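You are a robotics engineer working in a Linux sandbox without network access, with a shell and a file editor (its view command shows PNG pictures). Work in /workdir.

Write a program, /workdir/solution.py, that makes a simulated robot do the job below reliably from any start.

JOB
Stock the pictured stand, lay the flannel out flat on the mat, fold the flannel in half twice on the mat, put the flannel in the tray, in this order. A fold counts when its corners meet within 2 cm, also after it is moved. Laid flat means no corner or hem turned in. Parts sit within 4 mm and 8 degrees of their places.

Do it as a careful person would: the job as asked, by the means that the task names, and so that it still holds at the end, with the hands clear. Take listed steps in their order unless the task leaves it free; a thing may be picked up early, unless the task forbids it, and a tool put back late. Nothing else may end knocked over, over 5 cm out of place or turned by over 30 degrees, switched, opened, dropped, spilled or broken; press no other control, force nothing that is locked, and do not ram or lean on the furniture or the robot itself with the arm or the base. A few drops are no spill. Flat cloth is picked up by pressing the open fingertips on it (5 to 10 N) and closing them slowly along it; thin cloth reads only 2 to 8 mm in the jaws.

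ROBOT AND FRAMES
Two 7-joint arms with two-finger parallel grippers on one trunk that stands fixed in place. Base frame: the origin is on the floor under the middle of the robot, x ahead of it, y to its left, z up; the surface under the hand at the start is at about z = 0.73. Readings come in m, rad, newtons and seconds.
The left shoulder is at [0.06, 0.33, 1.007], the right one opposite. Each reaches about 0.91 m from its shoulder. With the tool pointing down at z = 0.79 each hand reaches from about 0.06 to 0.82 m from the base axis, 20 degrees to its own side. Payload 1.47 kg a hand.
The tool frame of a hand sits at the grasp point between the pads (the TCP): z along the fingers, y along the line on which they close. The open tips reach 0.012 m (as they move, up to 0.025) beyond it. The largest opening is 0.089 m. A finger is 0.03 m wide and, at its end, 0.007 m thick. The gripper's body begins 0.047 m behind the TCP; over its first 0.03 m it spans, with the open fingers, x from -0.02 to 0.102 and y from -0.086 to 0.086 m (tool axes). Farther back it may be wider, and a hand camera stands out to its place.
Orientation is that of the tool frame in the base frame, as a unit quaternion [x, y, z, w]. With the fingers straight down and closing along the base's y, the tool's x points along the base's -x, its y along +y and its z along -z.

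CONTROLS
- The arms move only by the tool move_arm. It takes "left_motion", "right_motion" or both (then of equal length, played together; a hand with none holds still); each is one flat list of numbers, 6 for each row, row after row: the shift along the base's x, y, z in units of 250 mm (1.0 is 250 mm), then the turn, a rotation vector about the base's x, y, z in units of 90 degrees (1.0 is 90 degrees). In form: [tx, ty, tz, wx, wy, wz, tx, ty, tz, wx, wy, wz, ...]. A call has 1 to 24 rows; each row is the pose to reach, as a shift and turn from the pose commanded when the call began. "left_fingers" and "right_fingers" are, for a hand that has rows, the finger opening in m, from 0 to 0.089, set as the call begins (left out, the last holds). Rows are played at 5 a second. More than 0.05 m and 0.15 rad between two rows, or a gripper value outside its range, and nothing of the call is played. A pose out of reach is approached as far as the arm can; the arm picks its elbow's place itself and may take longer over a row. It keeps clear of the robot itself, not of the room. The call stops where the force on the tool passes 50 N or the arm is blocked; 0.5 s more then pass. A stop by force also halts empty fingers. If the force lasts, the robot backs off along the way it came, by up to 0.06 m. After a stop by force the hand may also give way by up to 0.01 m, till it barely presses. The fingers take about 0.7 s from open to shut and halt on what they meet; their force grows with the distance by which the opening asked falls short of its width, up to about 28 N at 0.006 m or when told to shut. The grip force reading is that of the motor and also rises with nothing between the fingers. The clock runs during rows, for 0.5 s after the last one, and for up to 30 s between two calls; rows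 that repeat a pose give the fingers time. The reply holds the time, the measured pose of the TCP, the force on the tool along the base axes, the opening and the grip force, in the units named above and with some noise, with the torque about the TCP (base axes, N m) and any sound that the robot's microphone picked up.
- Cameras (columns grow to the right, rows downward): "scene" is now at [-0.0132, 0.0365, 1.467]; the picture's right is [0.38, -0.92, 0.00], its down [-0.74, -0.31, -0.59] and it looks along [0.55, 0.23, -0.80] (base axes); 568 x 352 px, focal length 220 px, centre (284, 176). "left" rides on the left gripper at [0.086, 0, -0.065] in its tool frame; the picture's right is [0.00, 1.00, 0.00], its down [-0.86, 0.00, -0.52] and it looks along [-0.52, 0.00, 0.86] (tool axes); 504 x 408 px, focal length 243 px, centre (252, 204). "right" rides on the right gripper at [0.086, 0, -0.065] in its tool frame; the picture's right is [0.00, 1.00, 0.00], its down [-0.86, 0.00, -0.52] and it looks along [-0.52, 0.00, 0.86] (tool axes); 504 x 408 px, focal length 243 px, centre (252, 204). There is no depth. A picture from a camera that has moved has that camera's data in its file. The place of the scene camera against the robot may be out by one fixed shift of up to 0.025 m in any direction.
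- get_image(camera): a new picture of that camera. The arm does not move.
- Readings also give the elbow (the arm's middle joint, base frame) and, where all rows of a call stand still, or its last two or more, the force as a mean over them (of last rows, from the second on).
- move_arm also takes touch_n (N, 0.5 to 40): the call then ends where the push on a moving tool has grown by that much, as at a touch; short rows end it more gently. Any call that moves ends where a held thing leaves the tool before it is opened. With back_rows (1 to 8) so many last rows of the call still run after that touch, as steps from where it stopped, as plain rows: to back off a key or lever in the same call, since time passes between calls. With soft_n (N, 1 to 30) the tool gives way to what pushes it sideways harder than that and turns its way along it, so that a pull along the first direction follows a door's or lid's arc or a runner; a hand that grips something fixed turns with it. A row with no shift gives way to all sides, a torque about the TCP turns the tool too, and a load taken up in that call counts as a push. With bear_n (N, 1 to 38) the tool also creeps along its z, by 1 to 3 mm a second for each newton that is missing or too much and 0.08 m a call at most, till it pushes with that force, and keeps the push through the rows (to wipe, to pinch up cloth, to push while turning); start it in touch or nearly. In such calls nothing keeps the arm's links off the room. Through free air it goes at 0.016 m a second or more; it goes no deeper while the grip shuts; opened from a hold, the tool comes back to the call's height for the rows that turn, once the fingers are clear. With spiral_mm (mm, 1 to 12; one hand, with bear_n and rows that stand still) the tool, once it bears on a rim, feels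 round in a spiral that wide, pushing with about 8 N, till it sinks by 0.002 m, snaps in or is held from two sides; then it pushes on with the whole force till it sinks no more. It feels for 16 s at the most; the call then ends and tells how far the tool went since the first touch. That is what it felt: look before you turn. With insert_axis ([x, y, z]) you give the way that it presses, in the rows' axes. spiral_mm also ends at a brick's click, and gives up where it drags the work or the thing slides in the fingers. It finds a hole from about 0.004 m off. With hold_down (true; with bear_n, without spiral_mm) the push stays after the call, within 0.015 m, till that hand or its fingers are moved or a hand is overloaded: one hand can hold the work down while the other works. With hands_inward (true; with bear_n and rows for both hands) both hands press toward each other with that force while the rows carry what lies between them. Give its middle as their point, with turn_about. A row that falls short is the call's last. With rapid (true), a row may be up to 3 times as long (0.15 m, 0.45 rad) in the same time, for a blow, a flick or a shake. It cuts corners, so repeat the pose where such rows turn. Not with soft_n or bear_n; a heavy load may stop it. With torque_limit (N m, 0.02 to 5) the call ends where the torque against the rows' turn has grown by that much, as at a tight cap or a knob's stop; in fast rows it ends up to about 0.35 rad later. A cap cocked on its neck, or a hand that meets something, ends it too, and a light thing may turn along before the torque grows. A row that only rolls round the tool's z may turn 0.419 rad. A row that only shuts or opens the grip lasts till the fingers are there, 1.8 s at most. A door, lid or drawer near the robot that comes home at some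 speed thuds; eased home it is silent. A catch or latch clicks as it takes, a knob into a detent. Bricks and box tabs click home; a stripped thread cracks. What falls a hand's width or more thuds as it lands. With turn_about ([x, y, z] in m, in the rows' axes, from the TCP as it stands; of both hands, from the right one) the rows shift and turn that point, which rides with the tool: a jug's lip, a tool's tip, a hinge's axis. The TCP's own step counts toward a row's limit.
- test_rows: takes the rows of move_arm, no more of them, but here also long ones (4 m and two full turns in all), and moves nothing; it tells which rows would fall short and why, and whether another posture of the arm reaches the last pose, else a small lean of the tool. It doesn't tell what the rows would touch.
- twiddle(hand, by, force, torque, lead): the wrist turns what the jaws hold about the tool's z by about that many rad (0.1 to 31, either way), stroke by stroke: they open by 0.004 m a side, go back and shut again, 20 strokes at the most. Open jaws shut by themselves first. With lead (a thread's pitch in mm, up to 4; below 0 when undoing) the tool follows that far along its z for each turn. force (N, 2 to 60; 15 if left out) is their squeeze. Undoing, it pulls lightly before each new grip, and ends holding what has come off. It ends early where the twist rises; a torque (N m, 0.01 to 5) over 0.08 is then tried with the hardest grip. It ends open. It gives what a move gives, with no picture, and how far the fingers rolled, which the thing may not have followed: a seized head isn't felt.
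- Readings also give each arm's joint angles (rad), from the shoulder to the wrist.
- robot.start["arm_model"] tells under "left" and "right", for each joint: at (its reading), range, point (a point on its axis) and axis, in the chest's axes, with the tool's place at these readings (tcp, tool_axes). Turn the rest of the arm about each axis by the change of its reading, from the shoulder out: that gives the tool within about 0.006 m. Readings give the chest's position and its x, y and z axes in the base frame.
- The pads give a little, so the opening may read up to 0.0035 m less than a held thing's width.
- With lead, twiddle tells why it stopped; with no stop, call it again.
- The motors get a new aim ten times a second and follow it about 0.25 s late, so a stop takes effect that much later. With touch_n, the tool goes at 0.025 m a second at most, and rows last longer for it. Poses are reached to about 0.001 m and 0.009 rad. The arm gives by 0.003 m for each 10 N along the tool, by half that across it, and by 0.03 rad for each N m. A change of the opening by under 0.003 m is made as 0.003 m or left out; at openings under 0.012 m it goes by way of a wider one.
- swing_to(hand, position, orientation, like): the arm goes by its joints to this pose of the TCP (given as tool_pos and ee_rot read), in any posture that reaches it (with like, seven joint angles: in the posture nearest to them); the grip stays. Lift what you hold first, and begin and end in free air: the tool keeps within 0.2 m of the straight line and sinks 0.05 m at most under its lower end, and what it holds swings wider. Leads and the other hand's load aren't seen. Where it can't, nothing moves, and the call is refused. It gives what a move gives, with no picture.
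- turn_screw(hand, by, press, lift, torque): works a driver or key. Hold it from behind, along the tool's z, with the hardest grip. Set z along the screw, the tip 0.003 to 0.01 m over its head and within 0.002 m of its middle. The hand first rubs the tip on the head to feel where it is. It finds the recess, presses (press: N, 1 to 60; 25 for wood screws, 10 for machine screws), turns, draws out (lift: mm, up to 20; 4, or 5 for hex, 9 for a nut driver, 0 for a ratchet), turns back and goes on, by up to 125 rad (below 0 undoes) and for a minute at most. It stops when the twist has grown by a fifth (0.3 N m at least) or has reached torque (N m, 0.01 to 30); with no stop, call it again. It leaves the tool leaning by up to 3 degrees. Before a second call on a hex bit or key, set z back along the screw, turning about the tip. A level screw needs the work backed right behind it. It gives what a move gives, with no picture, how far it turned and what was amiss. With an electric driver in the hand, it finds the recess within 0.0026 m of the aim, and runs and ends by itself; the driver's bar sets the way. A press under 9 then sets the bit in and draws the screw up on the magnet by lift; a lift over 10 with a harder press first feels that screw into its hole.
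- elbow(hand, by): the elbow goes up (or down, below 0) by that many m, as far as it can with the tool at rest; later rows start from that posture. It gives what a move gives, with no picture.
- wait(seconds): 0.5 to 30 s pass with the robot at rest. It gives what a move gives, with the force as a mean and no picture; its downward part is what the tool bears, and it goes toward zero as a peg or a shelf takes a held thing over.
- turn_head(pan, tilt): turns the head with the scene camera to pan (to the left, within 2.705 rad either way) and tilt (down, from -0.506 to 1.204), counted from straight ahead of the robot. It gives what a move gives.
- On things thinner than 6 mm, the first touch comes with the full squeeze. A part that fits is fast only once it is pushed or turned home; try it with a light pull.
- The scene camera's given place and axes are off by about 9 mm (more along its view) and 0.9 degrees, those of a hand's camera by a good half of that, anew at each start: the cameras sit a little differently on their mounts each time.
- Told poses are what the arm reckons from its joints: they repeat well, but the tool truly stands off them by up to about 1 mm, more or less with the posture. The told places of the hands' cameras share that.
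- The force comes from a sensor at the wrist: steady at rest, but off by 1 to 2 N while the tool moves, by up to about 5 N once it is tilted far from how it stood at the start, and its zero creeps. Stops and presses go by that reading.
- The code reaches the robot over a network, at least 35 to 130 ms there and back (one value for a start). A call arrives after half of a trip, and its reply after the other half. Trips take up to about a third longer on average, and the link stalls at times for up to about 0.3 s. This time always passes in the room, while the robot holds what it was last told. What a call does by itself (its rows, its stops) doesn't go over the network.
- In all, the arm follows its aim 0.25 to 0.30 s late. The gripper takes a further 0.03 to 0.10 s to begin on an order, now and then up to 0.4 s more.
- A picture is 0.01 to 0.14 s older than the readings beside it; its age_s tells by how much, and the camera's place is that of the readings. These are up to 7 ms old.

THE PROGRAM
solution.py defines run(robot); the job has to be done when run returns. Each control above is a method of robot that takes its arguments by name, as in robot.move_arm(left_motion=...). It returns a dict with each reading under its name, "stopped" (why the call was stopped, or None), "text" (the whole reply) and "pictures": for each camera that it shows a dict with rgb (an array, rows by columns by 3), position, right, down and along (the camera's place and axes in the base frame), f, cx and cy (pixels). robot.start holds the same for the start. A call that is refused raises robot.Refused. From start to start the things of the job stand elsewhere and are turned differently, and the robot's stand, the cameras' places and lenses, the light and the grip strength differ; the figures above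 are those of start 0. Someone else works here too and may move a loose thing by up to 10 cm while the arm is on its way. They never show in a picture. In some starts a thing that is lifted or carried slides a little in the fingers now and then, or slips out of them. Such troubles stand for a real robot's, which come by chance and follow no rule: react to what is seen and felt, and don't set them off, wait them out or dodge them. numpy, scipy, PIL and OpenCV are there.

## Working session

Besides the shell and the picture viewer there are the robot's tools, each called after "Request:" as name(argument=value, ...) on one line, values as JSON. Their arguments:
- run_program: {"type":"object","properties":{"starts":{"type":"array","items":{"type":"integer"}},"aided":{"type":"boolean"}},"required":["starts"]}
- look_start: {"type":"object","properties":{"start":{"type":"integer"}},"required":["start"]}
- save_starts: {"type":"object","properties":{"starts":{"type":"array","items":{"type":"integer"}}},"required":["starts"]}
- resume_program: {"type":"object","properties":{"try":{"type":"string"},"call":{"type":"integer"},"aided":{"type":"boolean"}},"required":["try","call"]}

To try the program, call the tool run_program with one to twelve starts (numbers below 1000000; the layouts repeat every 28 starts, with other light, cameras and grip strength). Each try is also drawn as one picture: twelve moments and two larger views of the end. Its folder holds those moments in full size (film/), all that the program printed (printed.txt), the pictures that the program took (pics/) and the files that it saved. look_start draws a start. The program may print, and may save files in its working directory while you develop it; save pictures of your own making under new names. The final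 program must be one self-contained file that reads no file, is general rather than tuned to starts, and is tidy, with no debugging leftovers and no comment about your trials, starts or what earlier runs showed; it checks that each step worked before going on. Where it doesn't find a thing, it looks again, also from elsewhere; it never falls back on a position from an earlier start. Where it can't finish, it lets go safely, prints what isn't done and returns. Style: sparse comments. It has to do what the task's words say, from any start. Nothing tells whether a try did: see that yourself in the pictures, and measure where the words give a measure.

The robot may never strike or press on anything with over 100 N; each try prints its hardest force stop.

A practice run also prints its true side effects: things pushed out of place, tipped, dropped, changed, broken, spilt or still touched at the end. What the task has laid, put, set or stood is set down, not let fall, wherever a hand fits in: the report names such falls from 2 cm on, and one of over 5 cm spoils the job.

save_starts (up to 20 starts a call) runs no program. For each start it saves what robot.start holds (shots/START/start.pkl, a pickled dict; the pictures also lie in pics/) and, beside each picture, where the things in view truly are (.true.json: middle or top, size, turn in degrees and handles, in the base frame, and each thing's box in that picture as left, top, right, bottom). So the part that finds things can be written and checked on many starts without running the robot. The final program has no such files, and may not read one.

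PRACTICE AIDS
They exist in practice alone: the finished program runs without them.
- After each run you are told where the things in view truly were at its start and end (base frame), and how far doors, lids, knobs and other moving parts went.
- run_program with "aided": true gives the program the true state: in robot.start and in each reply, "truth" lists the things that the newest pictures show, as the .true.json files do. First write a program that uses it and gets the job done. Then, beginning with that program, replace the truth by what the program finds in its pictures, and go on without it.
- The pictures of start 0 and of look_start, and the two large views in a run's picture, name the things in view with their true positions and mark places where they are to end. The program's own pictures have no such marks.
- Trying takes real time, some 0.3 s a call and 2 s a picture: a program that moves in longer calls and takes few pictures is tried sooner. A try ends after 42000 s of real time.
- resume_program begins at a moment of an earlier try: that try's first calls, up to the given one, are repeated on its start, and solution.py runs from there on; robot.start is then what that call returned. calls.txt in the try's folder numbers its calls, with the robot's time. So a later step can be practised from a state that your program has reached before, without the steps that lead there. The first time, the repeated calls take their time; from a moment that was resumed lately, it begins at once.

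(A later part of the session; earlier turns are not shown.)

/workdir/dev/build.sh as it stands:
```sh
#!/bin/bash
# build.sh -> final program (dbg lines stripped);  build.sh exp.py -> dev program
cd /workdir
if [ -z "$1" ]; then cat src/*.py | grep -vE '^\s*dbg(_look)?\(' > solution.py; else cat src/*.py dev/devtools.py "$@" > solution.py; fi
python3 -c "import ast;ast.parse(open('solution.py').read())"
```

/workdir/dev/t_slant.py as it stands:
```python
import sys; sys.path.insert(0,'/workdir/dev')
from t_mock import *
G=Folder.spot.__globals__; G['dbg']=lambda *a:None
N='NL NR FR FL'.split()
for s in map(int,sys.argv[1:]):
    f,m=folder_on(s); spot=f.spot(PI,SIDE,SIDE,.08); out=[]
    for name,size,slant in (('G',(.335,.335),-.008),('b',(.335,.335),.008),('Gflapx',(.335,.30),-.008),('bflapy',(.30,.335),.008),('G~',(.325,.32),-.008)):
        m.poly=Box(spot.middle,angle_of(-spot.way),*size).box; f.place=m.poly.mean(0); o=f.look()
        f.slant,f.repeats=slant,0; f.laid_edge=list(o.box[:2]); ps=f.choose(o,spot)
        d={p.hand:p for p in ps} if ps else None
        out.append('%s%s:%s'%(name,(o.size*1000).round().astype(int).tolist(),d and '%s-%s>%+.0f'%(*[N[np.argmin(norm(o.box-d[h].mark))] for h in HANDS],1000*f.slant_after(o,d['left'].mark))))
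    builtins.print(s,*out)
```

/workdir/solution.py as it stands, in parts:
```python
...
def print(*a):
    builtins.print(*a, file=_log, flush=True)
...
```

```bash
cd /workdir; cat src/10_core.py src/28_bench.py | grep -vE '^\s*dbg(_look)?\('
```

```text
"""Stocks the polishing stand, then spreads the flannel, folds it twice and lays it in the tray."""
import contextlib
import copy
import itertools
from collections import namedtuple
from functools import cached_property, lru_cache

import cv2
import numpy as np
from scipy import ndimage
from scipy.optimize import least_squares
from scipy.spatial import cKDTree
from scipy.spatial.transform import Rotation as Rot

PI = np.pi
UP = np.array([0.0, 0.0, 1.0])
TABLE = 0.73
BOARD_TOP = TABLE + 0.01
TRAY_FLOOR = TABLE + 0.004
SIDE = 0.335
OPEN = 0.089
HANDS = ("left", "right")
SHOULDER = {"left": np.array([0.06, 0.33, 1.007]), "right": np.array([0.06, -0.33, 1.007])}
CAMERA_MOUNT = np.array([0.086, 0.0, -0.065])
CAMERA_AXES = np.array([[0, 1, 0], [-0.855, 0, -0.519], [-0.519, 0, 0.855]]).T
POINTING_DOWN = Rot.from_quat([0, 1, 0, 0])


class Trouble(Exception):
    """A step could not be done."""


def vec(*parts):
    return np.hstack(parts).astype(float)


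def norm(v):
    return np.linalg.norm(v, axis=-1)


def unit(v):
    return np.asarray(v, float) / max(np.linalg.norm(v), 1e-9)


def heading(angle):
    return np.array([np.cos(angle), np.sin(angle)])


def angle_of(v):
    return np.arctan2(v[1], v[0])


def left_of(v):
    return np.array([-v[1], v[0]])


def wrap(angle, about=0.0, period=2 * PI):
    return (angle - about + period / 2) % period - period / 2 + about


def turned(yaw):
    return Rot.from_rotvec(yaw * UP)


def rises(values, low, high):
    return np.clip((values - low) / (high - low), 0, 1)


def grid(*axes):
    return np.array(list(itertools.product(*axes)), float)


# ---------------------------------------------------------------- the hands

def tip_reach(gap):
    """How far the fingertips stand beyond the TCP; they swing on an arc."""
    return float(np.interp(gap, [0, 0.02, 0.035, 0.05, 0.07, OPEN], [0.0255, 0.0257, 0.025, 0.0235, 0.019, 0.012]))


def finger_points(gap, side, reach):
    return np.vstack([grid((-0.015, 0, 0.015), side * (gap / 2 + vec(0, 0.007 + 0.45 * back)), [reach - back])
                      for back in np.linspace(0, reach + 0.047, 7)])


@lru_cache(maxsize=None)
def hand_points(gap, shut_to):
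    """Points all over a hand whose fingers close from one opening to another."""
    body = grid(np.linspace(-0.02, 0.02, 3), np.linspace(-0.086, 0.086, 9), (-0.047, -0.077))
    camera = grid(np.linspace(0.04, 0.102, 4), np.linspace(-0.03, 0.03, 4), (-0.047, -0.09))
    wrist = np.array([vec((0.052 if z < 0.2 else 0.06) * heading(a), -z) for a in np.arange(12) * PI / 6 for z in np.arange(0.09, 0.42, 0.04)])
    return np.vstack([body, camera, wrist] + [finger_points(gap, side, tip_reach(shut_to)) for side in (-1, 1)])


class Pose:
    """A tool pose: place, yaw (not wrapped) and lean (the level way in which the fingers point, in rad)."""

    def __init__(self, p, yaw, lean=(0.0, 0.0)):
        self.p, self.yaw, self.lean = np.array(p, float), float(yaw), np.array(lean, float)

    @staticmethod
    def of(p, rot, near_yaw):
        z = rot.apply(UP)
        lean = unit(z[:2]) * np.arctan2(norm(z[:2]), -z[2])
        x = (Pose.tilt(lean).inv() * rot).apply([1, 0, 0])
        return Pose(p, wrap(angle_of(-x), near_yaw), lean)

    @staticmethod
    def tilt(lean):
        return Rot.from_rotvec([lean[1], -lean[0], 0.0])

    @staticmethod
    def by_point(place, yaw, lean=(0.0, 0.0), point=(0.0, 0.0, 0.0255)):
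        """The pose that brings a point of the tool (the shut fingertips, if none is named) to a place."""
        pose = Pose(place, yaw, lean)
        return pose.moved(-pose.rot.apply(point))

    @cached_property
    def rot(self):
        return Pose.tilt(self.lean) * turned(self.yaw) * POINTING_DOWN

    def point(self, local):
        return self.p + self.rot.apply(local)

    def moved(self, shift):
        return Pose(self.p + shift, self.yaw, self.lean)

    def at_height(self, z):
        return Pose(vec(self.p[:2], z), self.yaw, self.lean)

    def backed(self, distance):
        return Pose(self.point(-distance * UP), self.yaw, self.lean)

    def toward(self, other, share):
        return Pose(self.p + share * (other.p - self.p), self.yaw + share * (other.yaw - self.yaw),
                    self.lean + share * (other.lean - self.lean))


def azimuth(hand, p):
    return angle_of(np.asarray(p)[:2] - SHOULDER[hand][:2])


def wrist_slack(hand, pose):
    """How far the last joint is from its end stop, in rad; the stop is where the camera faces the shoulder."""
    turn = pose.yaw - azimuth(hand, pose.point([0, 0, -0.25]))
    return min(-0.09 - turn, turn + 6.19)


def reach_slack(hand, pose):
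    """How much farther the arm could stretch, in m."""
    axis = pose.rot.apply(UP)
    flange = pose.p - 0.247 * axis - SHOULDER[hand]
    across = flange - axis * (flange @ axis)
    return 0.64 - norm(flange - 0.076 * unit(across))


def within_reach(hand, pose):
    return wrist_slack(hand, pose) > 0.3 and reach_slack(hand, pose) > 0.005


def other_hand(hand):
    return HANDS[hand == "left"]


def apart(first, second):
    """The room between the two hands at these poses."""
    a, b = (pose.point(hand_points(0.05, 0)) for pose in (first, second))
    return cKDTree(a).query(b)[0].min()


def viewpoint(target, height, yaw, slant=0.0):
    """The pose whose camera is height above the target and sees it clear of the fingers, slant off the plumb line."""
    ahead = heading(yaw)
    eye = vec(np.asarray(target)[:2] - ahead * height * np.tan(slant), TABLE + height)
    return Pose.by_point(eye, yaw, ahead * (slant - 0.3), CAMERA_MOUNT)


class Rig:
    """The robot, with the poses last commanded and the corrections of the hand cameras' mounts."""

    def __init__(self, robot):
        self.robot, self.now, self.sounds = robot, robot.start, ""
        self.aim = {hand: self.pose(hand) for hand in HANDS}
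        self.mount = {hand: np.zeros(6) for hand in HANDS}

    def pose(self, hand):
        p, wrist = np.array(self.now[hand + "_tool_pos"]), self.now[hand + "_joint angles"][6]
        near_yaw = azimuth(hand, p) - PI + (wrist if hand == "left" else -wrist)
        return Pose.of(p, Rot.from_quat(self.now[hand + "_ee_rot"]), near_yaw)

    def force(self, hand):
        return np.array(self.now.get(hand + "_mean force", self.now[hand + "_wrist_force"]))

    def gap(self, hand):
        return self.now[hand + "_finger_gap"]

    def bumped(self):
        return "leant on" in self.now["text"] or "was blocked" in self.now["text"]

    def rows(self, hand, poses):
        start = self.aim[hand]
        back = start.rot.inv()
        return [float(x) for q in poses for x in vec((q.p - start.p) / 0.25, (q.rot * back).as_rotvec() / (PI / 2))]

    def play(self, tracks, fingers=None, **options):
        """Plays a pose a row for each hand. Returns whether all rows ran to their end."""
        count = len(next(iter(tracks.values())))
        for first in range(0, count, 24):
            part = {hand: track[first:first + 24] for hand, track in tracks.items()}
            call = {hand + "_motion": self.rows(hand, poses) for hand, poses in part.items()}
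            if fingers is not None and first == 0:
                call.update({hand + "_fingers": float(np.clip(fingers, 0, OPEN)) for hand in part})
            self.now = self.robot.move_arm(**call, **options)
            self.sounds += "".join(text for text in self.now["text"].splitlines() if text.startswith("heard"))
            whole = not self.now["stopped"] and "out of reach" not in self.now["text"]
            for hand, poses in part.items():
                rested = len(poses) > 1 and poses[-1] is poses[-2] and norm(self.force(hand)) < 2.5
                self.aim[hand] = poses[-1] if whole and not options and not rested else self.pose(hand)
            if not whole:
                return False
        return True

    def tracks(self, routes, step, rest):
        """Cuts routes (waypoints for each hand, None to stay) into rows of at most step metres."""
        tracks = {hand: [self.aim[hand]] for hand in routes}
        for goals in zip(*routes.values()):
            legs = [(track[-1], goal or track[-1]) for track, goal in zip(tracks.values(), goals)]
            size = max(max(norm(b.p - a.p) / step, np.hypot(b.yaw - a.yaw, norm(b.lean - a.lean)) / 0.13) for a, b in legs)
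            count = max(1, int(np.ceil(size)))
            for track, (a, b) in zip(tracks.values(), legs):
                track += [a.toward(b, (k + 1) / count) for k in range(count)]
        return {hand: track[1:] + track[-1:] * rest for hand, track in tracks.items()}

    def move(self, routes, step=0.04, fingers=None, rest=0, **options):
        return self.play(self.tracks(routes, step, rest), fingers, **options)

    def go(self, hand, *route, **options):
        return self.move({hand: route}, **options)

    def stay(self, hands, rows=1, fingers=None, **options):
        hands = [hands] if isinstance(hands, str) else hands
        return self.play({hand: [self.aim[hand]] * rows for hand in hands}, fingers, **options)

    def settle(self, hand, pose, step=0.02):
        """Goes to a pose and works off what the arm misses it by."""
        for _ in range(3):
            if not self.go(hand, pose, step=step, rest=2):
                return False
            there = self.pose(hand)
            if norm(there.p - pose.p) < 0.0004 and (there.rot * pose.rot.inv()).magnitude() < 0.005:
                break
        return True

    def can_play(self, routes):
        """Asks the robot whether the arms could follow these routes."""
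        tracks = self.tracks(routes, 0.2, 0)
        count = len(next(iter(tracks.values())))
        picks = np.unique(np.linspace(0, count - 1, min(count, 24)).round().astype(int))
        reply = self.robot.test_rows(**{hand + "_motion": self.rows(hand, [track[k] for k in picks])
                                        for hand, track in tracks.items()})
        return "every row is in reach" in reply["text"]

    def swing(self, hand, pose):
        """Goes to a pose in free air by the joints, ending with the elbow up."""
        sign, bearing = (-1 if hand == "left" else 1), azimuth(hand, pose.p)
        like = [sign * bearing, 0.0, 0.0, 1.8, 0.0, 1.3, -sign * (pose.yaw - bearing + PI)]
        try:
            self.now = self.robot.swing_to(hand=hand, position=pose.p.tolist(), orientation=pose.rot.as_quat().tolist(),
                                           like=[float(angle) for angle in like])
        except self.robot.Refused:
            return False
        self.aim[hand] = pose
        return self.stay(hand, 2)

    def move_elbow(self, hand, by):
        with contextlib.suppress(self.robot.Refused):
            self.now = self.robot.elbow(hand=hand, by=by)

    def raise_elbow(self, hand):
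        """Gets an elbow that has sunk toward the other arm out of its way."""
        aside = left_of(heading(azimuth(hand, self.aim[hand].p))) @ (self.now[hand + "_elbow"] - SHOULDER[hand])[:2]
        if aside * np.sign(SHOULDER[hand][1]) < -0.05:
            self.move_elbow(hand, 0.1)

    def look(self, hand):
        picture = self.robot.get_image(camera=hand)["pictures"][hand]
        return View(picture, self.mount[hand], self.gap(hand))


# ---------------------------------------------------------------- the work bench

class Bench:
    """What is known to stand on the table, and moves that keep clear of it."""

    def __init__(self, rig):
        self.rig, self.things, self.bumps = rig, {}, 0
        self.wall, self.lowest = np.inf, TABLE

    def __getitem__(self, shape):
        return self.things[shape]

    def note(self, thing):
        self.things[thing.shape] = thing
        return thing

    def room(self, points, skip=(), floor=TABLE + 0.001):
        """How far points keep from all things but those skipped, beyond the berth that each needs."""
        rooms = [thing.distance(points).min() - shape.berth for shape, thing in self.things.items() if shape not in skip and shape is not MAT]
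        sill = 0.055 * (points[:, 2] > TABLE + 0.3)
        return min(rooms + [points[:, 2].min() - floor, self.wall - (points[:, 1] + sill).max()])

    def hand_room(self, pose, gap=OPEN, shut_to=None, **options):
        return self.room(pose.point(hand_points(round(gap, 3), round(gap if shut_to is None else shut_to, 3))), **options)

    def support(self, place):
        return BOARD_TOP if self[BOARD].inset(place)[0] > 0 else TRAY_FLOOR if self[TRAY].inset(place)[0] > 0 else TABLE

    def route(self, hand, goal, load=None):
        """The lowest clear way up, over and down to a goal; load is a held thing in the tool's frame."""
        start, gap, skip = self.rig.aim[hand], self.rig.gap(hand), [load.shape] if load else []
        points = np.vstack([hand_points(round(gap, 2), 0)] + ([load.hull()] if load else []))
        middle, other = start.toward(goal, 0.5), self.rig.aim[other_hand(hand)]
        inner = Pose(vec(0.38, np.clip(middle.p[1], -0.1, 0.55), 0), middle.yaw)
        aside = [Pose(pose.p + 0.14 * unit((pose.p - other.p) * [1, 1, 0]), pose.yaw) for pose in (start, goal)]
        berth = min(0.04, apart(start, other), apart(goal, other)) - 0.008
        for via in ([], [inner], aside):
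            for z in np.arange(max(TABLE + 0.04, self.lowest), TABLE + 0.3, 0.01):
                way = [pose.at_height(max(z, pose.p[2])) for pose in [start] + via + [goal]]
                steps = [a.toward(b, share) for a, b in zip(way, way[1:]) for share in np.linspace(0, 1, 9)]
                if all(self.room(pose.point(points), skip) > (0.006 if load else 0.015) for pose in steps):
                    if all(apart(pose, other) > berth for pose in steps):
                        return way + [goal]
                    break
        return [start.at_height(max(start.p[2], TABLE + 0.2)), goal.at_height(max(goal.p[2], TABLE + 0.2)), goal]

    def travel(self, hand, goal, load=None, fingers=None):
        """Takes a hand to a goal; where the arm's posture is in the way, it swings into a new one up in the air."""
        rig, route = self.rig, self.route(hand, goal, load)
        if not rig.can_play({hand: route}):
            inner = Pose(vec(0.4, np.clip(goal.p[1], -0.1, 0.55), TABLE + 0.2), goal.yaw)
            if not (self.rise(hand) and rig.swing(hand, inner) and rig.can_play({hand: self.route(hand, goal, load)})):
                return False
            route = self.route(hand, goal, load)
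        arrived = rig.go(hand, *route, step=0.03 if load else 0.045, fingers=fingers, rest=2)
        if not arrived and rig.bumped():
            self.back_off(hand)
        return arrived

    def rise(self, hand):
        """Lifts a hand into free air, straight up or else toward the middle of its reach. Returns whether it got there."""
        rig = self.rig
        for attempt in range(4):
            here = rig.aim[hand]
            out = heading(azimuth(hand, here.p)) * np.sign(0.45 - norm((here.p - SHOULDER[hand])[:2]))
            goals = [Pose(vec(here.p[:2] + shift * out, max(here.p[2], TABLE + 0.18)), here.yaw, upright * here.lean)
                     for shift, upright in grid((0, 0.05, 0.1), (1, 0))]
            rig.go(hand, next((goal for goal in goals if rig.can_play({hand: [goal]})), goals[3]), rest=1)
            if rig.pose(hand).p[2] > TABLE + 0.15:
                return True
            rig.move_elbow(hand, 0.1 if attempt < 2 else -0.1)
        return False

    def back_off(self, hand):
        """Frees an arm that has met something: toward the open middle of the table and upright."""
        self.bumps += 1
        here = self.rig.pose(hand)
        away = vec(0.05 * unit(vec(0.42, 0.25) - here.p[:2]), 0.01)
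        self.rig.go(hand, Pose(here.p + away, here.yaw, here.lean / 2), step=0.01, rest=2)
        if self.bumps > 4:
            raise Trouble("an arm keeps meeting something")

    def park(self, hand):
        pose = Pose((0.36, 0.52, TABLE + 0.22), -1.8) if hand == "left" else Pose((0.33, -0.17, TABLE + 0.22), -1.6)
        if norm(self.rig.aim[hand].p - pose.p) > 0.02:
            self.travel(hand, pose)

    def unwind(self, hand):
        """Brings an arm whose shoulder has wound up back into its plain posture."""
        if abs(self.rig.now[hand + "_joint angles"][2]) > 1.1:
            pose = Pose((0.43, 0.38 if hand == "left" else -0.17, TABLE + 0.24), -1.7)
            if self.travel(hand, pose):
                self.rig.swing(hand, pose)

    def view_of(self, hand, target, height, yaw, slant):
        """A picture of a spot, from the wanted side or the nearest one that is free and in reach."""
        for turn, more in sorted(grid(np.arange(-3, 3.1, 0.3), (0, 0.2, 0.4)), key=lambda pair: abs(pair[0]) + 2 * pair[1]):
            pose = viewpoint(target, height, yaw + turn, slant + more)
            if within_reach(hand, pose) and self.hand_room(pose) > 0.015 and self.travel(hand, pose, fingers=OPEN):
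                break
        return self.rig.look(hand)

    def find(self, search, views, hand, place, sure=0.35):
        """Notes what a search of the pictures finds; while that is doubtful, the hand looks again from other sides."""
        for attempt in range(4):
            thing = search(views)
            if thing.score > sure:
                return self.note(thing)
            views = views + [self.view_of(hand, place + 0.07 * heading(2 * attempt + k), 0.4, -0.5 - attempt - k, 0.2) for k in (0, 1.5)]
        raise Trouble(f"the {thing.shape.name} was not found")

    def survey(self):
        """Looks round with both hands, calibrates their cameras and finds everything."""
        rig, pictures = self.rig, {hand: [] for hand in HANDS}
        tours = {"left": [((0.56, 0.56), -0.3, 0.25), ((0.36, 0.58), -0.3, 0.1), ((0.46, 0.6), -1.6, 0.15),
                          ((0.39, 0.58), -3.0, 0.2), ((0.46, 0.6), -4.4, 0.3)],
                 "right": [((0.58, 0.14), 0.15, 0.5), ((0.42, -0.04), -0.3, 0.2), ((0.42, -0.1), -1.6, 0.1),
                           ((0.36, -0.05), -3.0, 0.2), ((0.44, 0.16), -4.4, 0.45)]}
        rig.move({hand: [rig.aim[hand].at_height(max(rig.aim[hand].p[2], TABLE + 0.28))] for hand in HANDS}, fingers=OPEN)
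        for stops in zip(*tours.values()):
            rig.move({hand: [viewpoint(target, 0.37, yaw, slant)] for hand, (target, yaw, slant) in zip(tours, stops)}, rest=2)
            for hand in HANDS:
                pictures[hand].append(rig.look(hand).picture)
        rig.move({"left": [Pose((0.4, 0.56, 1.0), -3.0)], "right": [Pose((0.3, -0.22, 1.0), -3.0)]})
        views = {}
        for hand, middle in (("left", (0.45, 0.5)), ("right", (0.45, 0.0))):
            rig.mount[hand] = calibrate(pictures[hand], middle)
            views[hand] = [View(picture, rig.mount[hand]) for picture in pictures[hand]]
        both = views["left"] + views["right"]
        self.find(find_leaflet, both, "left", vec(0.55, 0.2), 0.2)
        self.find(find_mat, both, "left", vec(0.47, 0.2))
        for shape, hand, place, yaws in ((BOARD, "left", vec(0.45, 0.55), np.arange(-0.5, 0.5, 0.03)),
                                         (TRAY, "right", vec(0.45, -0.08), np.arange(0, PI / 2, 0.04))):
            self.find(lambda seen: find_level(shape, seen, place, yaws), views[hand], hand, place)
        self.wall = find_wall(views["left"], self[BOARD])
        self.note(find_stand(views["left"], self[BOARD].p + [0.04, 0, 0], 0.66))
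        for shape in PARTS:
            self.note(find_part(shape, views["left"], self[BOARD].p, 0.62, self[STAND]))
```

```bash
cd /workdir; timeout 300 python3 dev/t_slant.py 21 3 7 2>&1 | tail -5; dev/build.sh; python3 -m pyflakes solution.py 2>&1 | head; grep -n "dbg\|truth\|TRUTH\|open(" solution.py | head; wc -l solution.py; python3 - <<'EOF'
import ast,re
s=open('/workdir/solution.py').read(); t=ast.parse(s)
names=[n.name for n in ast.walk(t) if isinstance(n,(ast.FunctionDef,ast.ClassDef))]
names+=[x.id for n in t.body if isinstance(n,ast.Assign) for tg in n.targets for x in ast.walk(tg) if isinstance(x,ast.Name)]
for n in sorted(set(names)):
    if len(re.findall(r'\b'+n+r'\b',s))<2: print('unused',n)
for a in sorted(set(re.findall(r'self\.(\w+)',s))):
    if len(re.findall(r'\b'+a+r'\b',s))<2: print('attr once',a)
print(max(map(len,s.splitlines())))
EOF
```

```text
21 G[334, 336]:FR-NR>-8 b[334, 336]:FL-FR>-8 Gflapx[300, 336]:FR-NR>-8 bflapy[334, 302]:FL-FR>-8 G~[320, 326]:NL-NR>-8
3 G[334, 336]:FR-NR>-8 b[334, 336]:NR-FR>-8 Gflapx[300, 336]:FR-NR>-8 bflapy[334, 302]:FL-FR>-8 G~[320, 326]:FR-NR>-8
7 G[336, 337]:FR-NR>-8 b[336, 337]:FL-FR>-8 Gflapx[302, 337]:FR-NR>-8 bflapy[336, 302]:FL-FR>-8 G~[322, 327]:NL-NR>-8
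python3.13: No module named pyflakes
2306 solution.py
unused __getitem__
160
```

```bash
cd /workdir; cat src/30_stand.py | grep -vE '^\s*dbg(_look)?\(' | sed -n 1,450p
```

```text
# ---------------------------------------------------------------- stocking the stand

Grasp = namedtuple("Grasp", "pose width cost")
SURE = 0.6
LID_RISE = 0.005


def grasps(thing):
    """Ways of taking a thing by two opposite sides."""
    axes, size = thing.rot.as_matrix().T, thing.shape.size
    upper = np.argmax(np.abs(axes[:, 2]))
    top = axes[upper] * np.sign(axes[upper, 2])
    if thing.shape.form != "disc":
        sides = [(sign * axes[k], size[k]) for k in range(3) for sign in (-1, 1) if k != upper and size[k] < OPEN]
    elif upper == 2:
        sides = [(thing.rot.apply(vec(heading(a), 0)), size[0]) for a in np.arange(24) * PI / 12]
    else:
        top = unit(UP - axes[2] * axes[2, 2])
        sides = [(sign * np.cross(top, axes[2]), size[0]) for sign in (-1, 1)]
    pitches = (0, -0.2, 0.2, -0.4, 0.4) + ((-0.7, 0.7, -0.95, 0.95) if thing.tilt > 0.7 else ())
    depths = [depth for depth in (0.024, 0.02, 0.016, 0.012, 0.0085, 0.006, 0.003) if 0.1 * size[upper] < depth < size[upper]]
    sides = [(across, width, 0.6 * abs(across[2])) for across, width in sides] + [
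        (unit(across * [1, 1, 0]), width, 1 + 5 * abs(across[2])) for across, width in sides if 0.05 < abs(across[2]) < 0.35]
    for (across, width, cost), pitch, depth in itertools.product(sides, pitches, depths):
        along = Rot.from_rotvec(across * pitch).apply(-unit(top - across * (top @ across)))
        p = thing.p + top * (size[upper] / 2 - depth) - along * tip_reach(width)
        pose = Pose.of(p, Rot.from_matrix(np.column_stack([np.cross(across, along), across, along])), azimuth("left", p) - PI)
        yield Grasp(pose, width, cost + 2 * abs(pitch) + 1.2 * np.log(depths[0] / depth))


def gripped(thing, pose):
    """A thing in the tool's frame, once the pads have squared it up."""
    held = thing.inside(pose)
    axes = held.rot.as_matrix().T
    across = axes[np.argmax(np.abs(axes[:, 1]))]
    if thing.shape.form == "disc":
        across = unit([0, 1, 0] - axes[2] * axes[2, 1])
    return Thing(thing.shape, held.p * [1, 0, 1], Rot.from_rotvec(np.cross(across, [0, np.sign(across[1]), 0])) * held.rot)


def twins(thing):
    """The turns in which a thing takes up the same room."""
    count = 24 if thing.shape.form == "disc" else {STAND: 1, BLOCK: 2, ROUGE: 4}[thing.shape]
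    flips = [Rot.identity()] + ([Rot.from_rotvec([PI, 0, 0])] if thing.shape is ROUGE else [])
    return [Thing(thing.shape, thing.p, thing.rot * turned(2 * PI * k / count) * flip) for k in range(count) for flip in flips]


def carrying(held, target):
    """The tool pose that brings a held thing to a target."""
    rot = target.rot * held.rot.inv()
    p = target.p - rot.apply(held.p)
    return Pose.of(p, rot, azimuth("left", p) - PI)


def slant_between(a, b):
    return np.arccos(min(1.0, abs(a.axis @ b.axis) if a.shape is ROUGE else a.axis @ b.axis))


class Stocker:
    """Puts the parts into the stand with the left hand."""

    def __init__(self, bench):
        self.bench, self.rig, self.seated = bench, bench.rig, {}
        self.held, self.width, self.shunned = None, 0.0, []

    # ---- seeing

    def note_stand(self, stand):
        self.bench.note(stand)
        for part in self.seated.values():
            self.bench.note(part.carried_by(stand))

    def seat(self, shape):
        """Where a part belongs."""
        if shape is LID:
            tin = self.bench[TIN]
            return Thing(LID, tin.point(UP * ((TIN.size[2] - LID.size[2]) / 2 + LID_RISE)), self.bench[STAND].rot)
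        z = STAND.size[2] / 2 - POCKET_DEPTH + shape.size[2] / 2
        return Thing(shape, (POCKET_X[shape.name], 0, z), Rot.identity()).carried_by(self.bench[STAND])

    def close_views(self, place, height):
        yaw = self.rig.aim["left"].yaw
        turn = 1.1 if yaw - azimuth("left", place) < -2.6 else -1.1
        return [self.bench.view_of("left", place, height, yaw + extra, 0.4) for extra in (0, turn)]

    def search(self, shape, views, middle, size):
        if shape is STAND:
            return find_stand(views, middle, size)
        views = [view.without(self.bench[other] for other in self.seated if other is not shape) for view in views]
        found, before = find_part(shape, views, middle, size, self.bench[STAND]), self.bench[shape].p
        in_shadow = [fit_part(shape, views, before, lean) for lean in (0.28, 0.45) if found.score < 0.75]
        return best_of([found] + [thing for thing in in_shadow if thing.score > SURE and norm(thing.p - before) < 0.008])

    def look_round(self, shape, place, attempt):
        """Searches the board and its surroundings from higher up, at each attempt from other sides."""
        board, shift = self.bench[BOARD].p, 0.1 * (attempt // 2)
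        spots = [place[:2]] + [board[:2] + [x, -shift] for x in (0.1, -0.08)]
        views = [self.bench.view_of("left", spot, 0.34, -0.5 - k - attempt % 3, 0.2) for k, spot in enumerate(spots)]
        return self.search(shape, views, board - [0, shift, 0], 0.7)

    def inspect(self, shape):
        """Finds a thing afresh from close by; where it is gone, looks round for it."""
        bench, place = self.bench, self.bench[shape].p
        for attempt in range(6):
            views = self.close_views(place, 0.25 if shape is STAND else 0.2)
            thing = self.search(shape, views, place, 0.34)
            if thing.score > SURE and norm((thing.p - place)[:2]) < 0.045:
                self.note_stand(thing) if shape is STAND else bench.note(thing)
                return thing, views
            if thing.score <= SURE:
                thing = self.look_round(shape, place, attempt)
            place = thing.p if thing.score > 0.3 else place
        raise Trouble(f"the {shape.name} was not found")

    def in_hand(self, view):
        """Measures how the held thing sits in the fingers; False if it is not seen there."""
        pose, view = self.rig.pose("left"), view.masked(view.blank())
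        tool = np.kron(np.eye(2), pose.rot.as_matrix())
        trust = tool @ np.diag([2e5, 2e5, 2e5, 3e4, 50, 3e4]) @ tool.T
        best = fit(self.held.carried_by(pose), [view], (5, 4, 3, 2, 2, 1.5), trust)
        if best.score < 0.75:
            slides = [Thing(self.held.shape, self.held.p + [x, 0, z], Rot.from_rotvec([0, pitch, 0]) * self.held.rot)
                      for x, z, pitch in grid((-0.005, 0, 0.005), (0, 0.005, 0.01), (-0.3, -0.15, 0, 0.15, 0.3))]
            other = best_of(fit(slide.carried_by(pose), [view], (8, 6, 4, 3, 2, 1.5), trust) for slide in slides)
            best = other if other.score > best.score + 0.05 else best
        if best.score > 0.45:
            self.held = best.inside(pose)
        return best.score > 0.45

    def check_stand(self, view):
        """Measures the stand again; False if it is no longer about there."""
        load = [self.held.carried_by(self.rig.pose("left"))] if self.held else []
        view = view.without(load + [self.bench[shape] for shape in self.seated])
        stand = fit(self.bench[STAND], [view], (8, 6, 4, 3, 2, 2, 1.5), np.diag([1e3, 1e3, 1e6, 1e5, 1e5, 10]))
        if stand.score > SURE:
            self.note_stand(stand)
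        return stand.score > SURE

    def sits(self, shape, views):
        """Whether the pictures show the top of a part where it belongs."""
        seat, others = self.seat(shape), [self.bench[other] for other in self.seated if other is not shape]
        top = Shape(shape.name, shape.form, shape.size, 0, shape.edges[shape.edges[:, 2] > (-1 if shape is LID else 0)])
        nearer = [view.without(thing for thing in others if thing.shape is not TIN and norm(thing.p - view.eye) < norm(seat.p - view.eye)) for view in views]
        seen = fit(Thing(top, seat.p, seat.rot), nearer, (5, 4, 3, 2, 1.5), np.diag([1e5, 1e5, 1e6, 3e3, 3e3, 100]))
        return seen.score > 0.5 and norm(seen.p - seat.p) < 0.004 and slant_between(seen, seat) < 0.12

    # ---- planning

    def strain(self, pose, width, shape, play):
        """How awkward a pose with the fingers round a thing is; None if the hand does not fit or reach there."""
        skip = [shape] + ([TIN] if shape is LID and norm(pose.p - self.bench[TIN].p) < 0.05 else [])
        gap = min(OPEN, width + play)
        if not within_reach("left", pose) or self.bench.hand_room(pose, gap, width, skip=skip) < 0:
            return None
        room = self.bench.hand_room(pose, gap, width, skip=skip + [BOARD, STAND], floor=0)
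        failed = sum(norm(pose.p - other.p) < 0.02 and (pose.rot * other.rot.inv()).magnitude() < 0.35 for other in self.shunned)
        return 2 * failed + (1 - rises(room, 0, 0.015)) + (1 - rises(wrist_slack("left", pose), 0.3, 0.8)) + 2 * (1 - rises(reach_slack("left", pose), 0, 0.04))

    def placing(self, held, width, targets, start, most_lean):
        """The easiest pose that sets a held thing on one of the targets, with its cost and that target."""
        options = [(carrying(held, target), target) for target in targets]
        options = sorted(((0.25 * abs(pose.yaw - start.yaw) + 2 * norm(pose.lean), pose, target) for pose, target in options
                          if norm(pose.lean) < most_lean), key=lambda option: option[0])
        best = (np.inf, None, None)
        for cost, pose, target in options:
            if cost > best[0]:
                break
            strain = self.strain(pose, width, held.shape, 0.01)
            if strain is not None and cost + strain < best[0]:
                best = (cost + strain, pose, target)
        return best

    def rate(self, thing, targets, most_lean):
        """The cost of the easiest grasp that also allows setting the thing on one of the targets, and that grasp."""
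        yaw, best = self.rig.aim["left"].yaw, (np.inf, None)
        ranked = sorted((grasp._replace(cost=grasp.cost + 0.08 * abs(grasp.pose.yaw - yaw)) for grasp in grasps(thing)), key=lambda grasp: grasp.cost)
        for grasp in ranked:
            if grasp.cost > best[0]:
                break
            strain = self.strain(grasp.pose, grasp.width, thing.shape, 0.014)
            if strain is not None and grasp.cost + strain < best[0]:
                cost = grasp.cost + strain + self.placing(gripped(thing, grasp.pose), grasp.width, targets, grasp.pose, most_lean)[0]
                best = min(best, (cost, grasp), key=lambda option: option[0])
        return best

    def plan(self, thing):
        """A grasp, None if there is no room for one, and the places to set the part on first if it cannot go straight into the stand."""
        seat = self.seat(thing.shape)
        grasp, places = self.rate(thing, twins(seat), 0.45)[1] if slant_between(thing, seat) < 0.7 else None, None
        if grasp is None:
            places = self.free_places(thing.shape, thing.p)
            grasp = self.rate(thing, places, 1.0)[1]
        if grasp is None and thing.tilt > 0.7:
            places = self.halfway_places(places)
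            grasp = self.rate(thing, places, 1.0)[1]
        return grasp, places

    def free_places(self, shape, near):
        """A part upright in all turns on the most open spot of the board."""
        board = self.bench[BOARD]
        spots = board.point(grid(np.arange(-0.12, 0.121, 0.01), np.arange(-0.06, 0.061, 0.01), [0.005 + shape.size[2] / 2]))
        room = np.min([thing.distance(spots) for other, thing in self.bench.things.items() if other not in (shape, BOARD, MAT)], 0)
        spot = spots[np.argmax(np.minimum(room, 0.07) - 0.1 * norm(spots - near))]
        return [twin for yaw in ([0] if shape.form == "disc" else np.arange(4) * PI / 8) for twin in twins(Thing(shape, spot, turned(yaw)))]

    def halfway_places(self, upright):
        """The ways of laying a part on its side from which it can most easily be stood up on one of these places."""
        shape, spot = upright[0].shape, upright[0].p
        falls = [Rot.from_rotvec(PI / 2 * axis) for axis in np.eye(3)[:2 if shape is BLOCK else 1]]
        places = [settled(shape, turned(yaw) * fall, spot, BOARD_TOP) for yaw in np.arange(12) * PI / 6 for fall in falls]
        costs = [self.rate(place, upright, 1.0)[0] for place in places]
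        return [twin for place, cost in zip(places, costs) if cost < min(costs) + 1.5 for twin in twins(place)]

    def firm_place(self, stand):
        """The nearest place off the mat where the board bears the stand under all its pockets; None if it had best stay."""
        bench, board, options = self.bench, self.bench[BOARD], []
        for x, y, turn in grid(np.arange(-0.13, 0.131, 0.01), np.arange(-0.07, 0.071, 0.01), np.arange(-1.6, 1.61, 0.2)):
            place = Thing(STAND, vec(board.point([x, y, 0])[:2], BOARD_TOP + STAND.size[2] / 2), turned(stand.yaw + turn))
            shift = norm((place.p - stand.p)[:2])
            options.append((shift + 0.06 * abs(turn) + 0.04 * (shift > 0.046 or abs(turn) > 0.5), place))
        best = (self.in_the_way(stand) - 0.04 if self.is_firm(stand) else np.inf, None)
        for cost, place in sorted(options, key=lambda option: option[0]):
            if cost > best[0]:
                break
            if self.is_firm(place, 0.004):
                hull = place.hull()
                room = min(bench[shape].distance(hull).min() for shape in PARTS)
                cost += 3 * max(0, 0.035 - room) + self.in_the_way(place)
                if room > 0.008 and cost < best[0] and self.rate(stand, [place], 0.45)[1]:
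                    best = (cost, place)
        return best[1]

    def in_the_way(self, stand):
        return 6 * max(0, self.bench[MAT].inset(stand.hull()).max() - 0.012)

    def is_firm(self, stand, margin=0.0):
        feet = stand.point([(-0.08, -0.015, 0), (-0.08, 0.015, 0), (0.08, -0.01, 0), (0.08, 0.01, 0)])
        borne = self.bench[BOARD].inset(feet).min() > margin or stand.p[2] < BOARD_TOP + 0.004
        return stand.tilt < 0.03 and borne and norm((feet - SHOULDER["left"])[:, :2]).max() < 0.67 - 2 * margin

    # ---- handling

    def holds(self):
        if self.held and self.rig.gap("left") < self.width - 0.007:
            self.bench.note(self.held.carried_by(self.rig.pose("left")))
            self.held = None
        return self.held is not None

    def take(self, thing, views, grasp):
        """Grips a thing, after a last look at it from just above."""
        rig, gap = self.rig, min(OPEN, grasp.width + 0.014)
        if not self.bench.travel("left", grasp.pose.backed(0.045), fingers=min(OPEN, gap + 0.02)):
            self.shunned.append(grasp.pose)
            return False
        view = rig.look("left")
        seen = fit(thing, [view], (6, 4, 3, 2), np.diag([1e5, 1e5, 1e7, 1e3, 1e3, 10]))
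        if seen.score < min(0.5, 0.65 * thing.score) or norm(seen.p - thing.p) > 0.004:
            return False
        thing, held = fit(thing, views + [view], (3, 2, 1.5), RESTING if thing.level else PROPPED), thing.inside(grasp.pose)
        pose = carrying(held, thing)
        rig.go("left", pose.backed(0.028), fingers=gap, rest=2)
        if not rig.go("left", pose, step=0.004, rest=2, touch_n=5) and norm(rig.pose("left").p - pose.p) > 0.003:
            self.shunned.append(grasp.pose)
            rig.go("left", grasp.pose.backed(0.045))
            return False
        rig.stay("left", 2, fingers=grasp.width + 0.004)
        rig.stay("left", 3, fingers=grasp.width - 0.012)
        if abs(rig.gap("left") - grasp.width) > 0.007:
            rig.stay("left", 2, fingers=gap)
            rig.go("left", pose.backed(0.045))
            return False
        self.held, self.width = gripped(thing, rig.pose("left")), rig.gap("left")
        rig.go("left", pose.moved(0.012 * UP), step=0.004, rest=2)
        return self.holds()

    def release(self):
        pose = self.rig.pose("left")
        thing = self.bench.note(self.held.carried_by(pose))
        self.rig.stay("left", 3, fingers=self.width + 0.011)
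        self.held = None
        self.rig.go("left", pose.backed(0.03), pose.backed(0.03).moved(0.02 * UP), step=0.012, rest=2)
        return thing

    def lower(self, pose, past):
        """Lowers the held thing toward a pose till it is borne. Returns how far above the pose it stopped."""
        self.rig.go("left", pose.moved(-past * UP), step=max(0.0013, past / 40), rest=1, touch_n=3)
        return self.rig.pose("left").p[2] - pose.p[2]

    def set_down(self, targets):
        """Sets the held thing on one of the targets, or as it is where it is if none can be reached."""
        rig = self.rig
        if self.held.shape is not STAND:
            self.in_hand(rig.look("left"))
        pose = self.placing(self.held, self.width, targets, rig.aim["left"], 1.0)[1]
        if pose is None:
            load = self.held.carried_by(rig.aim["left"])
            shift = vec((targets[0].p - load.p)[:2], BOARD_TOP - load.hull()[:, 2].min())
            pose = rig.aim["left"].moved(shift)
        arrived = self.bench.travel("left", pose.moved(0.012 * UP), self.held)
        if self.holds():
            self.lower(pose if arrived else rig.pose("left"), 0.015 if arrived else 0.15)
            self.release()

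    def let_go(self):
        """Sets whatever the hand still holds on a free spot of the board."""
        if self.holds():
            self.set_down(self.free_places(self.held.shape, self.rig.pose("left").p))

    def aim_at(self, shape):
        return self.placing(self.held, self.width, twins(self.seat(shape)), self.rig.aim["left"], 0.5)[1]

    def hover(self, shape):
        """Holds the part beside its place and measures both in one picture. Returns whether both were seen."""
        bench, pose = self.bench, self.aim_at(shape)
        if pose is None:
            return False
        spots = [pose.moved(vec(ahead * heading(pose.yaw), up)) for ahead in (0.05, 0.025, 0) for up in np.arange(0.022, 0.07, 0.006)]
        for spot in spots:
            points = spot.point(np.vstack([hand_points(round(self.width, 3), 0), self.held.hull()]))
            if within_reach("left", spot) and bench.room(points, [shape]) > 0.006:
                bench.travel("left", spot, self.held)
                break
        if not self.holds():
            return False
        view = self.rig.look("left")
        return self.in_hand(view) and self.check_stand(view)

    def line_up(self, shape, depth):
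        """Brings the part just over its place, correcting for slides. Returns the pose that seats it."""
        for attempt in range(3):
            pose, before = self.aim_at(shape), self.held
            if pose is None:
                return None
            above = pose.moved(self.bench[STAND].axis * (depth + 0.004))
            if attempt == 0:
                self.bench.travel("left", above, self.held)
            if not (self.rig.settle("left", above) and self.holds() and self.in_hand(self.rig.look("left"))):
                return None
            if norm(self.held.p - before.p) < 0.001 and slant_between(self.held, before) < 0.03:
                self.held = before
                return pose
        return None

    def insert(self, shape):
        """Sinks the held part into its pocket, or the lid onto the tin, feeling for the way in if it meets the rim."""
        rig, depth = self.rig, LID.size[2] - LID_RISE if shape is LID else POCKET_DEPTH
        pose = self.hover(shape) and self.line_up(shape, depth)
        if not pose:
            return False
        left = self.lower(pose, 0.004)
        if left > 0.0035:
            rig.stay("left", 2, bear_n=10, spiral_mm=4, insert_axis=(-self.bench[STAND].axis).tolist())
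            left = rig.pose("left").p[2] - pose.p[2]
        if left > 0.0035:
            rig.go("left", rig.pose("left").moved(0.02 * UP), step=0.005, rest=2)
            return False
        if self.holds():
            self.release()
        self.seated[shape] = self.seat(shape).inside(self.bench[STAND])
        self.note_stand(self.bench[STAND])
        view = rig.look("left")
        if self.check_stand(view) and self.sits(shape, [view]) or self.sits(shape, self.inspect(STAND)[1]):
            return True
        del self.seated[shape]
        return False

    def press_lid(self):
        """Presses the middle of the lid with the shut fingertips till it snaps home. One that is felt too high is cocked, and is left."""
        rig, top = self.rig, self.bench[LID].point(UP * LID.size[2] / 2)
        poses = [Pose.by_point(top, rig.aim["left"].yaw + turn, lean * unit((top - SHOULDER["left"])[:2]))
                 for lean, turn in grid((0, 0.15, 0.3), (0, 1, -1, 2, -2))]
        pose = next((pose for pose in poses if self.strain(pose, 0.0, LID, 0.0) is not None), poses[0])
        if "snap" in rig.sounds or not self.bench.travel("left", pose.moved(0.015 * UP), fingers=0):
            return "snap" in rig.sounds
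        rig.go("left", pose.moved(-0.006 * UP), step=0.002, rest=1, touch_n=4)
        for force in (15, 24, 29, 34, 38, 38):
            rig.stay("left", 5, bear_n=force, insert_axis=[0, 0, -1])
            height = rig.pose("left").p[2] - pose.p[2]
            if "snap" in rig.sounds or not -0.0045 < height < 0.0025:
                break
        rig.go("left", pose.moved(0.03 * UP), step=0.01, rest=2)
        return "snap" in rig.sounds or -0.0045 < height < -0.002 and self.sits(LID, self.inspect(STAND)[1])

    def steady_stand(self):
        """A stand that hangs over the board's edge would rock or be in the flannel's way, so it is set further onto the board."""
        for _ in range(4):
            stand, views = self.inspect(STAND)
            place = self.firm_place(stand)
            if place is None:
                return
            if self.take(stand, views, self.rate(stand, [place], 0.45)[1]):
                self.set_down([place])

    def stock(self, shape):
        """Tries to put a part into its place. One that cannot be gripped is looked for anew and left till others are out of the way."""
        for _ in range(6):
            self.bench.unwind("left")
            thing, views = self.inspect(shape)
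            grasp, places = self.plan(thing)
            if grasp is None:
                other = self.look_round(shape, thing.p, 1)
                self.bench.note(other if other.score > 0.3 else thing)
                return
            if not self.take(thing, views, grasp):
                continue
            if places:
                self.set_down(places)
                continue
            self.rig.sounds = ""
            if self.insert(shape):
                if shape is not LID or self.press_lid():
                    return
                del self.seated[LID]
            self.let_go()
            self.inspect(STAND)

    def run(self):
        self.steady_stand()
        for _ in range(4):
            for shape in PARTS:
                if shape not in self.seated and (shape is not LID or TIN in self.seated):
                    self.stock(shape)
            views = self.inspect(STAND)[1]
            self.seated = {shape: part for shape, part in self.seated.items() if shape is TIN or self.sits(shape, views)}
            if len(self.seated) == len(PARTS):
                return
        raise Trouble("it lacks the " + " and the ".join(shape.name for shape in PARTS if shape not in self.seated))
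```

```bash
cd /workdir; rm -rf dev/src_v19_final_before20; cp -r src dev/src_v20; cp solution.py dev/final_v20.py; head -5 solution.py; grep -c dbg solution.py
```

```text
"""Stocks the polishing stand, then spreads the flannel, folds it twice and lays it in the tray."""
import contextlib
import copy
import itertools
from collections import namedtuple
0
```

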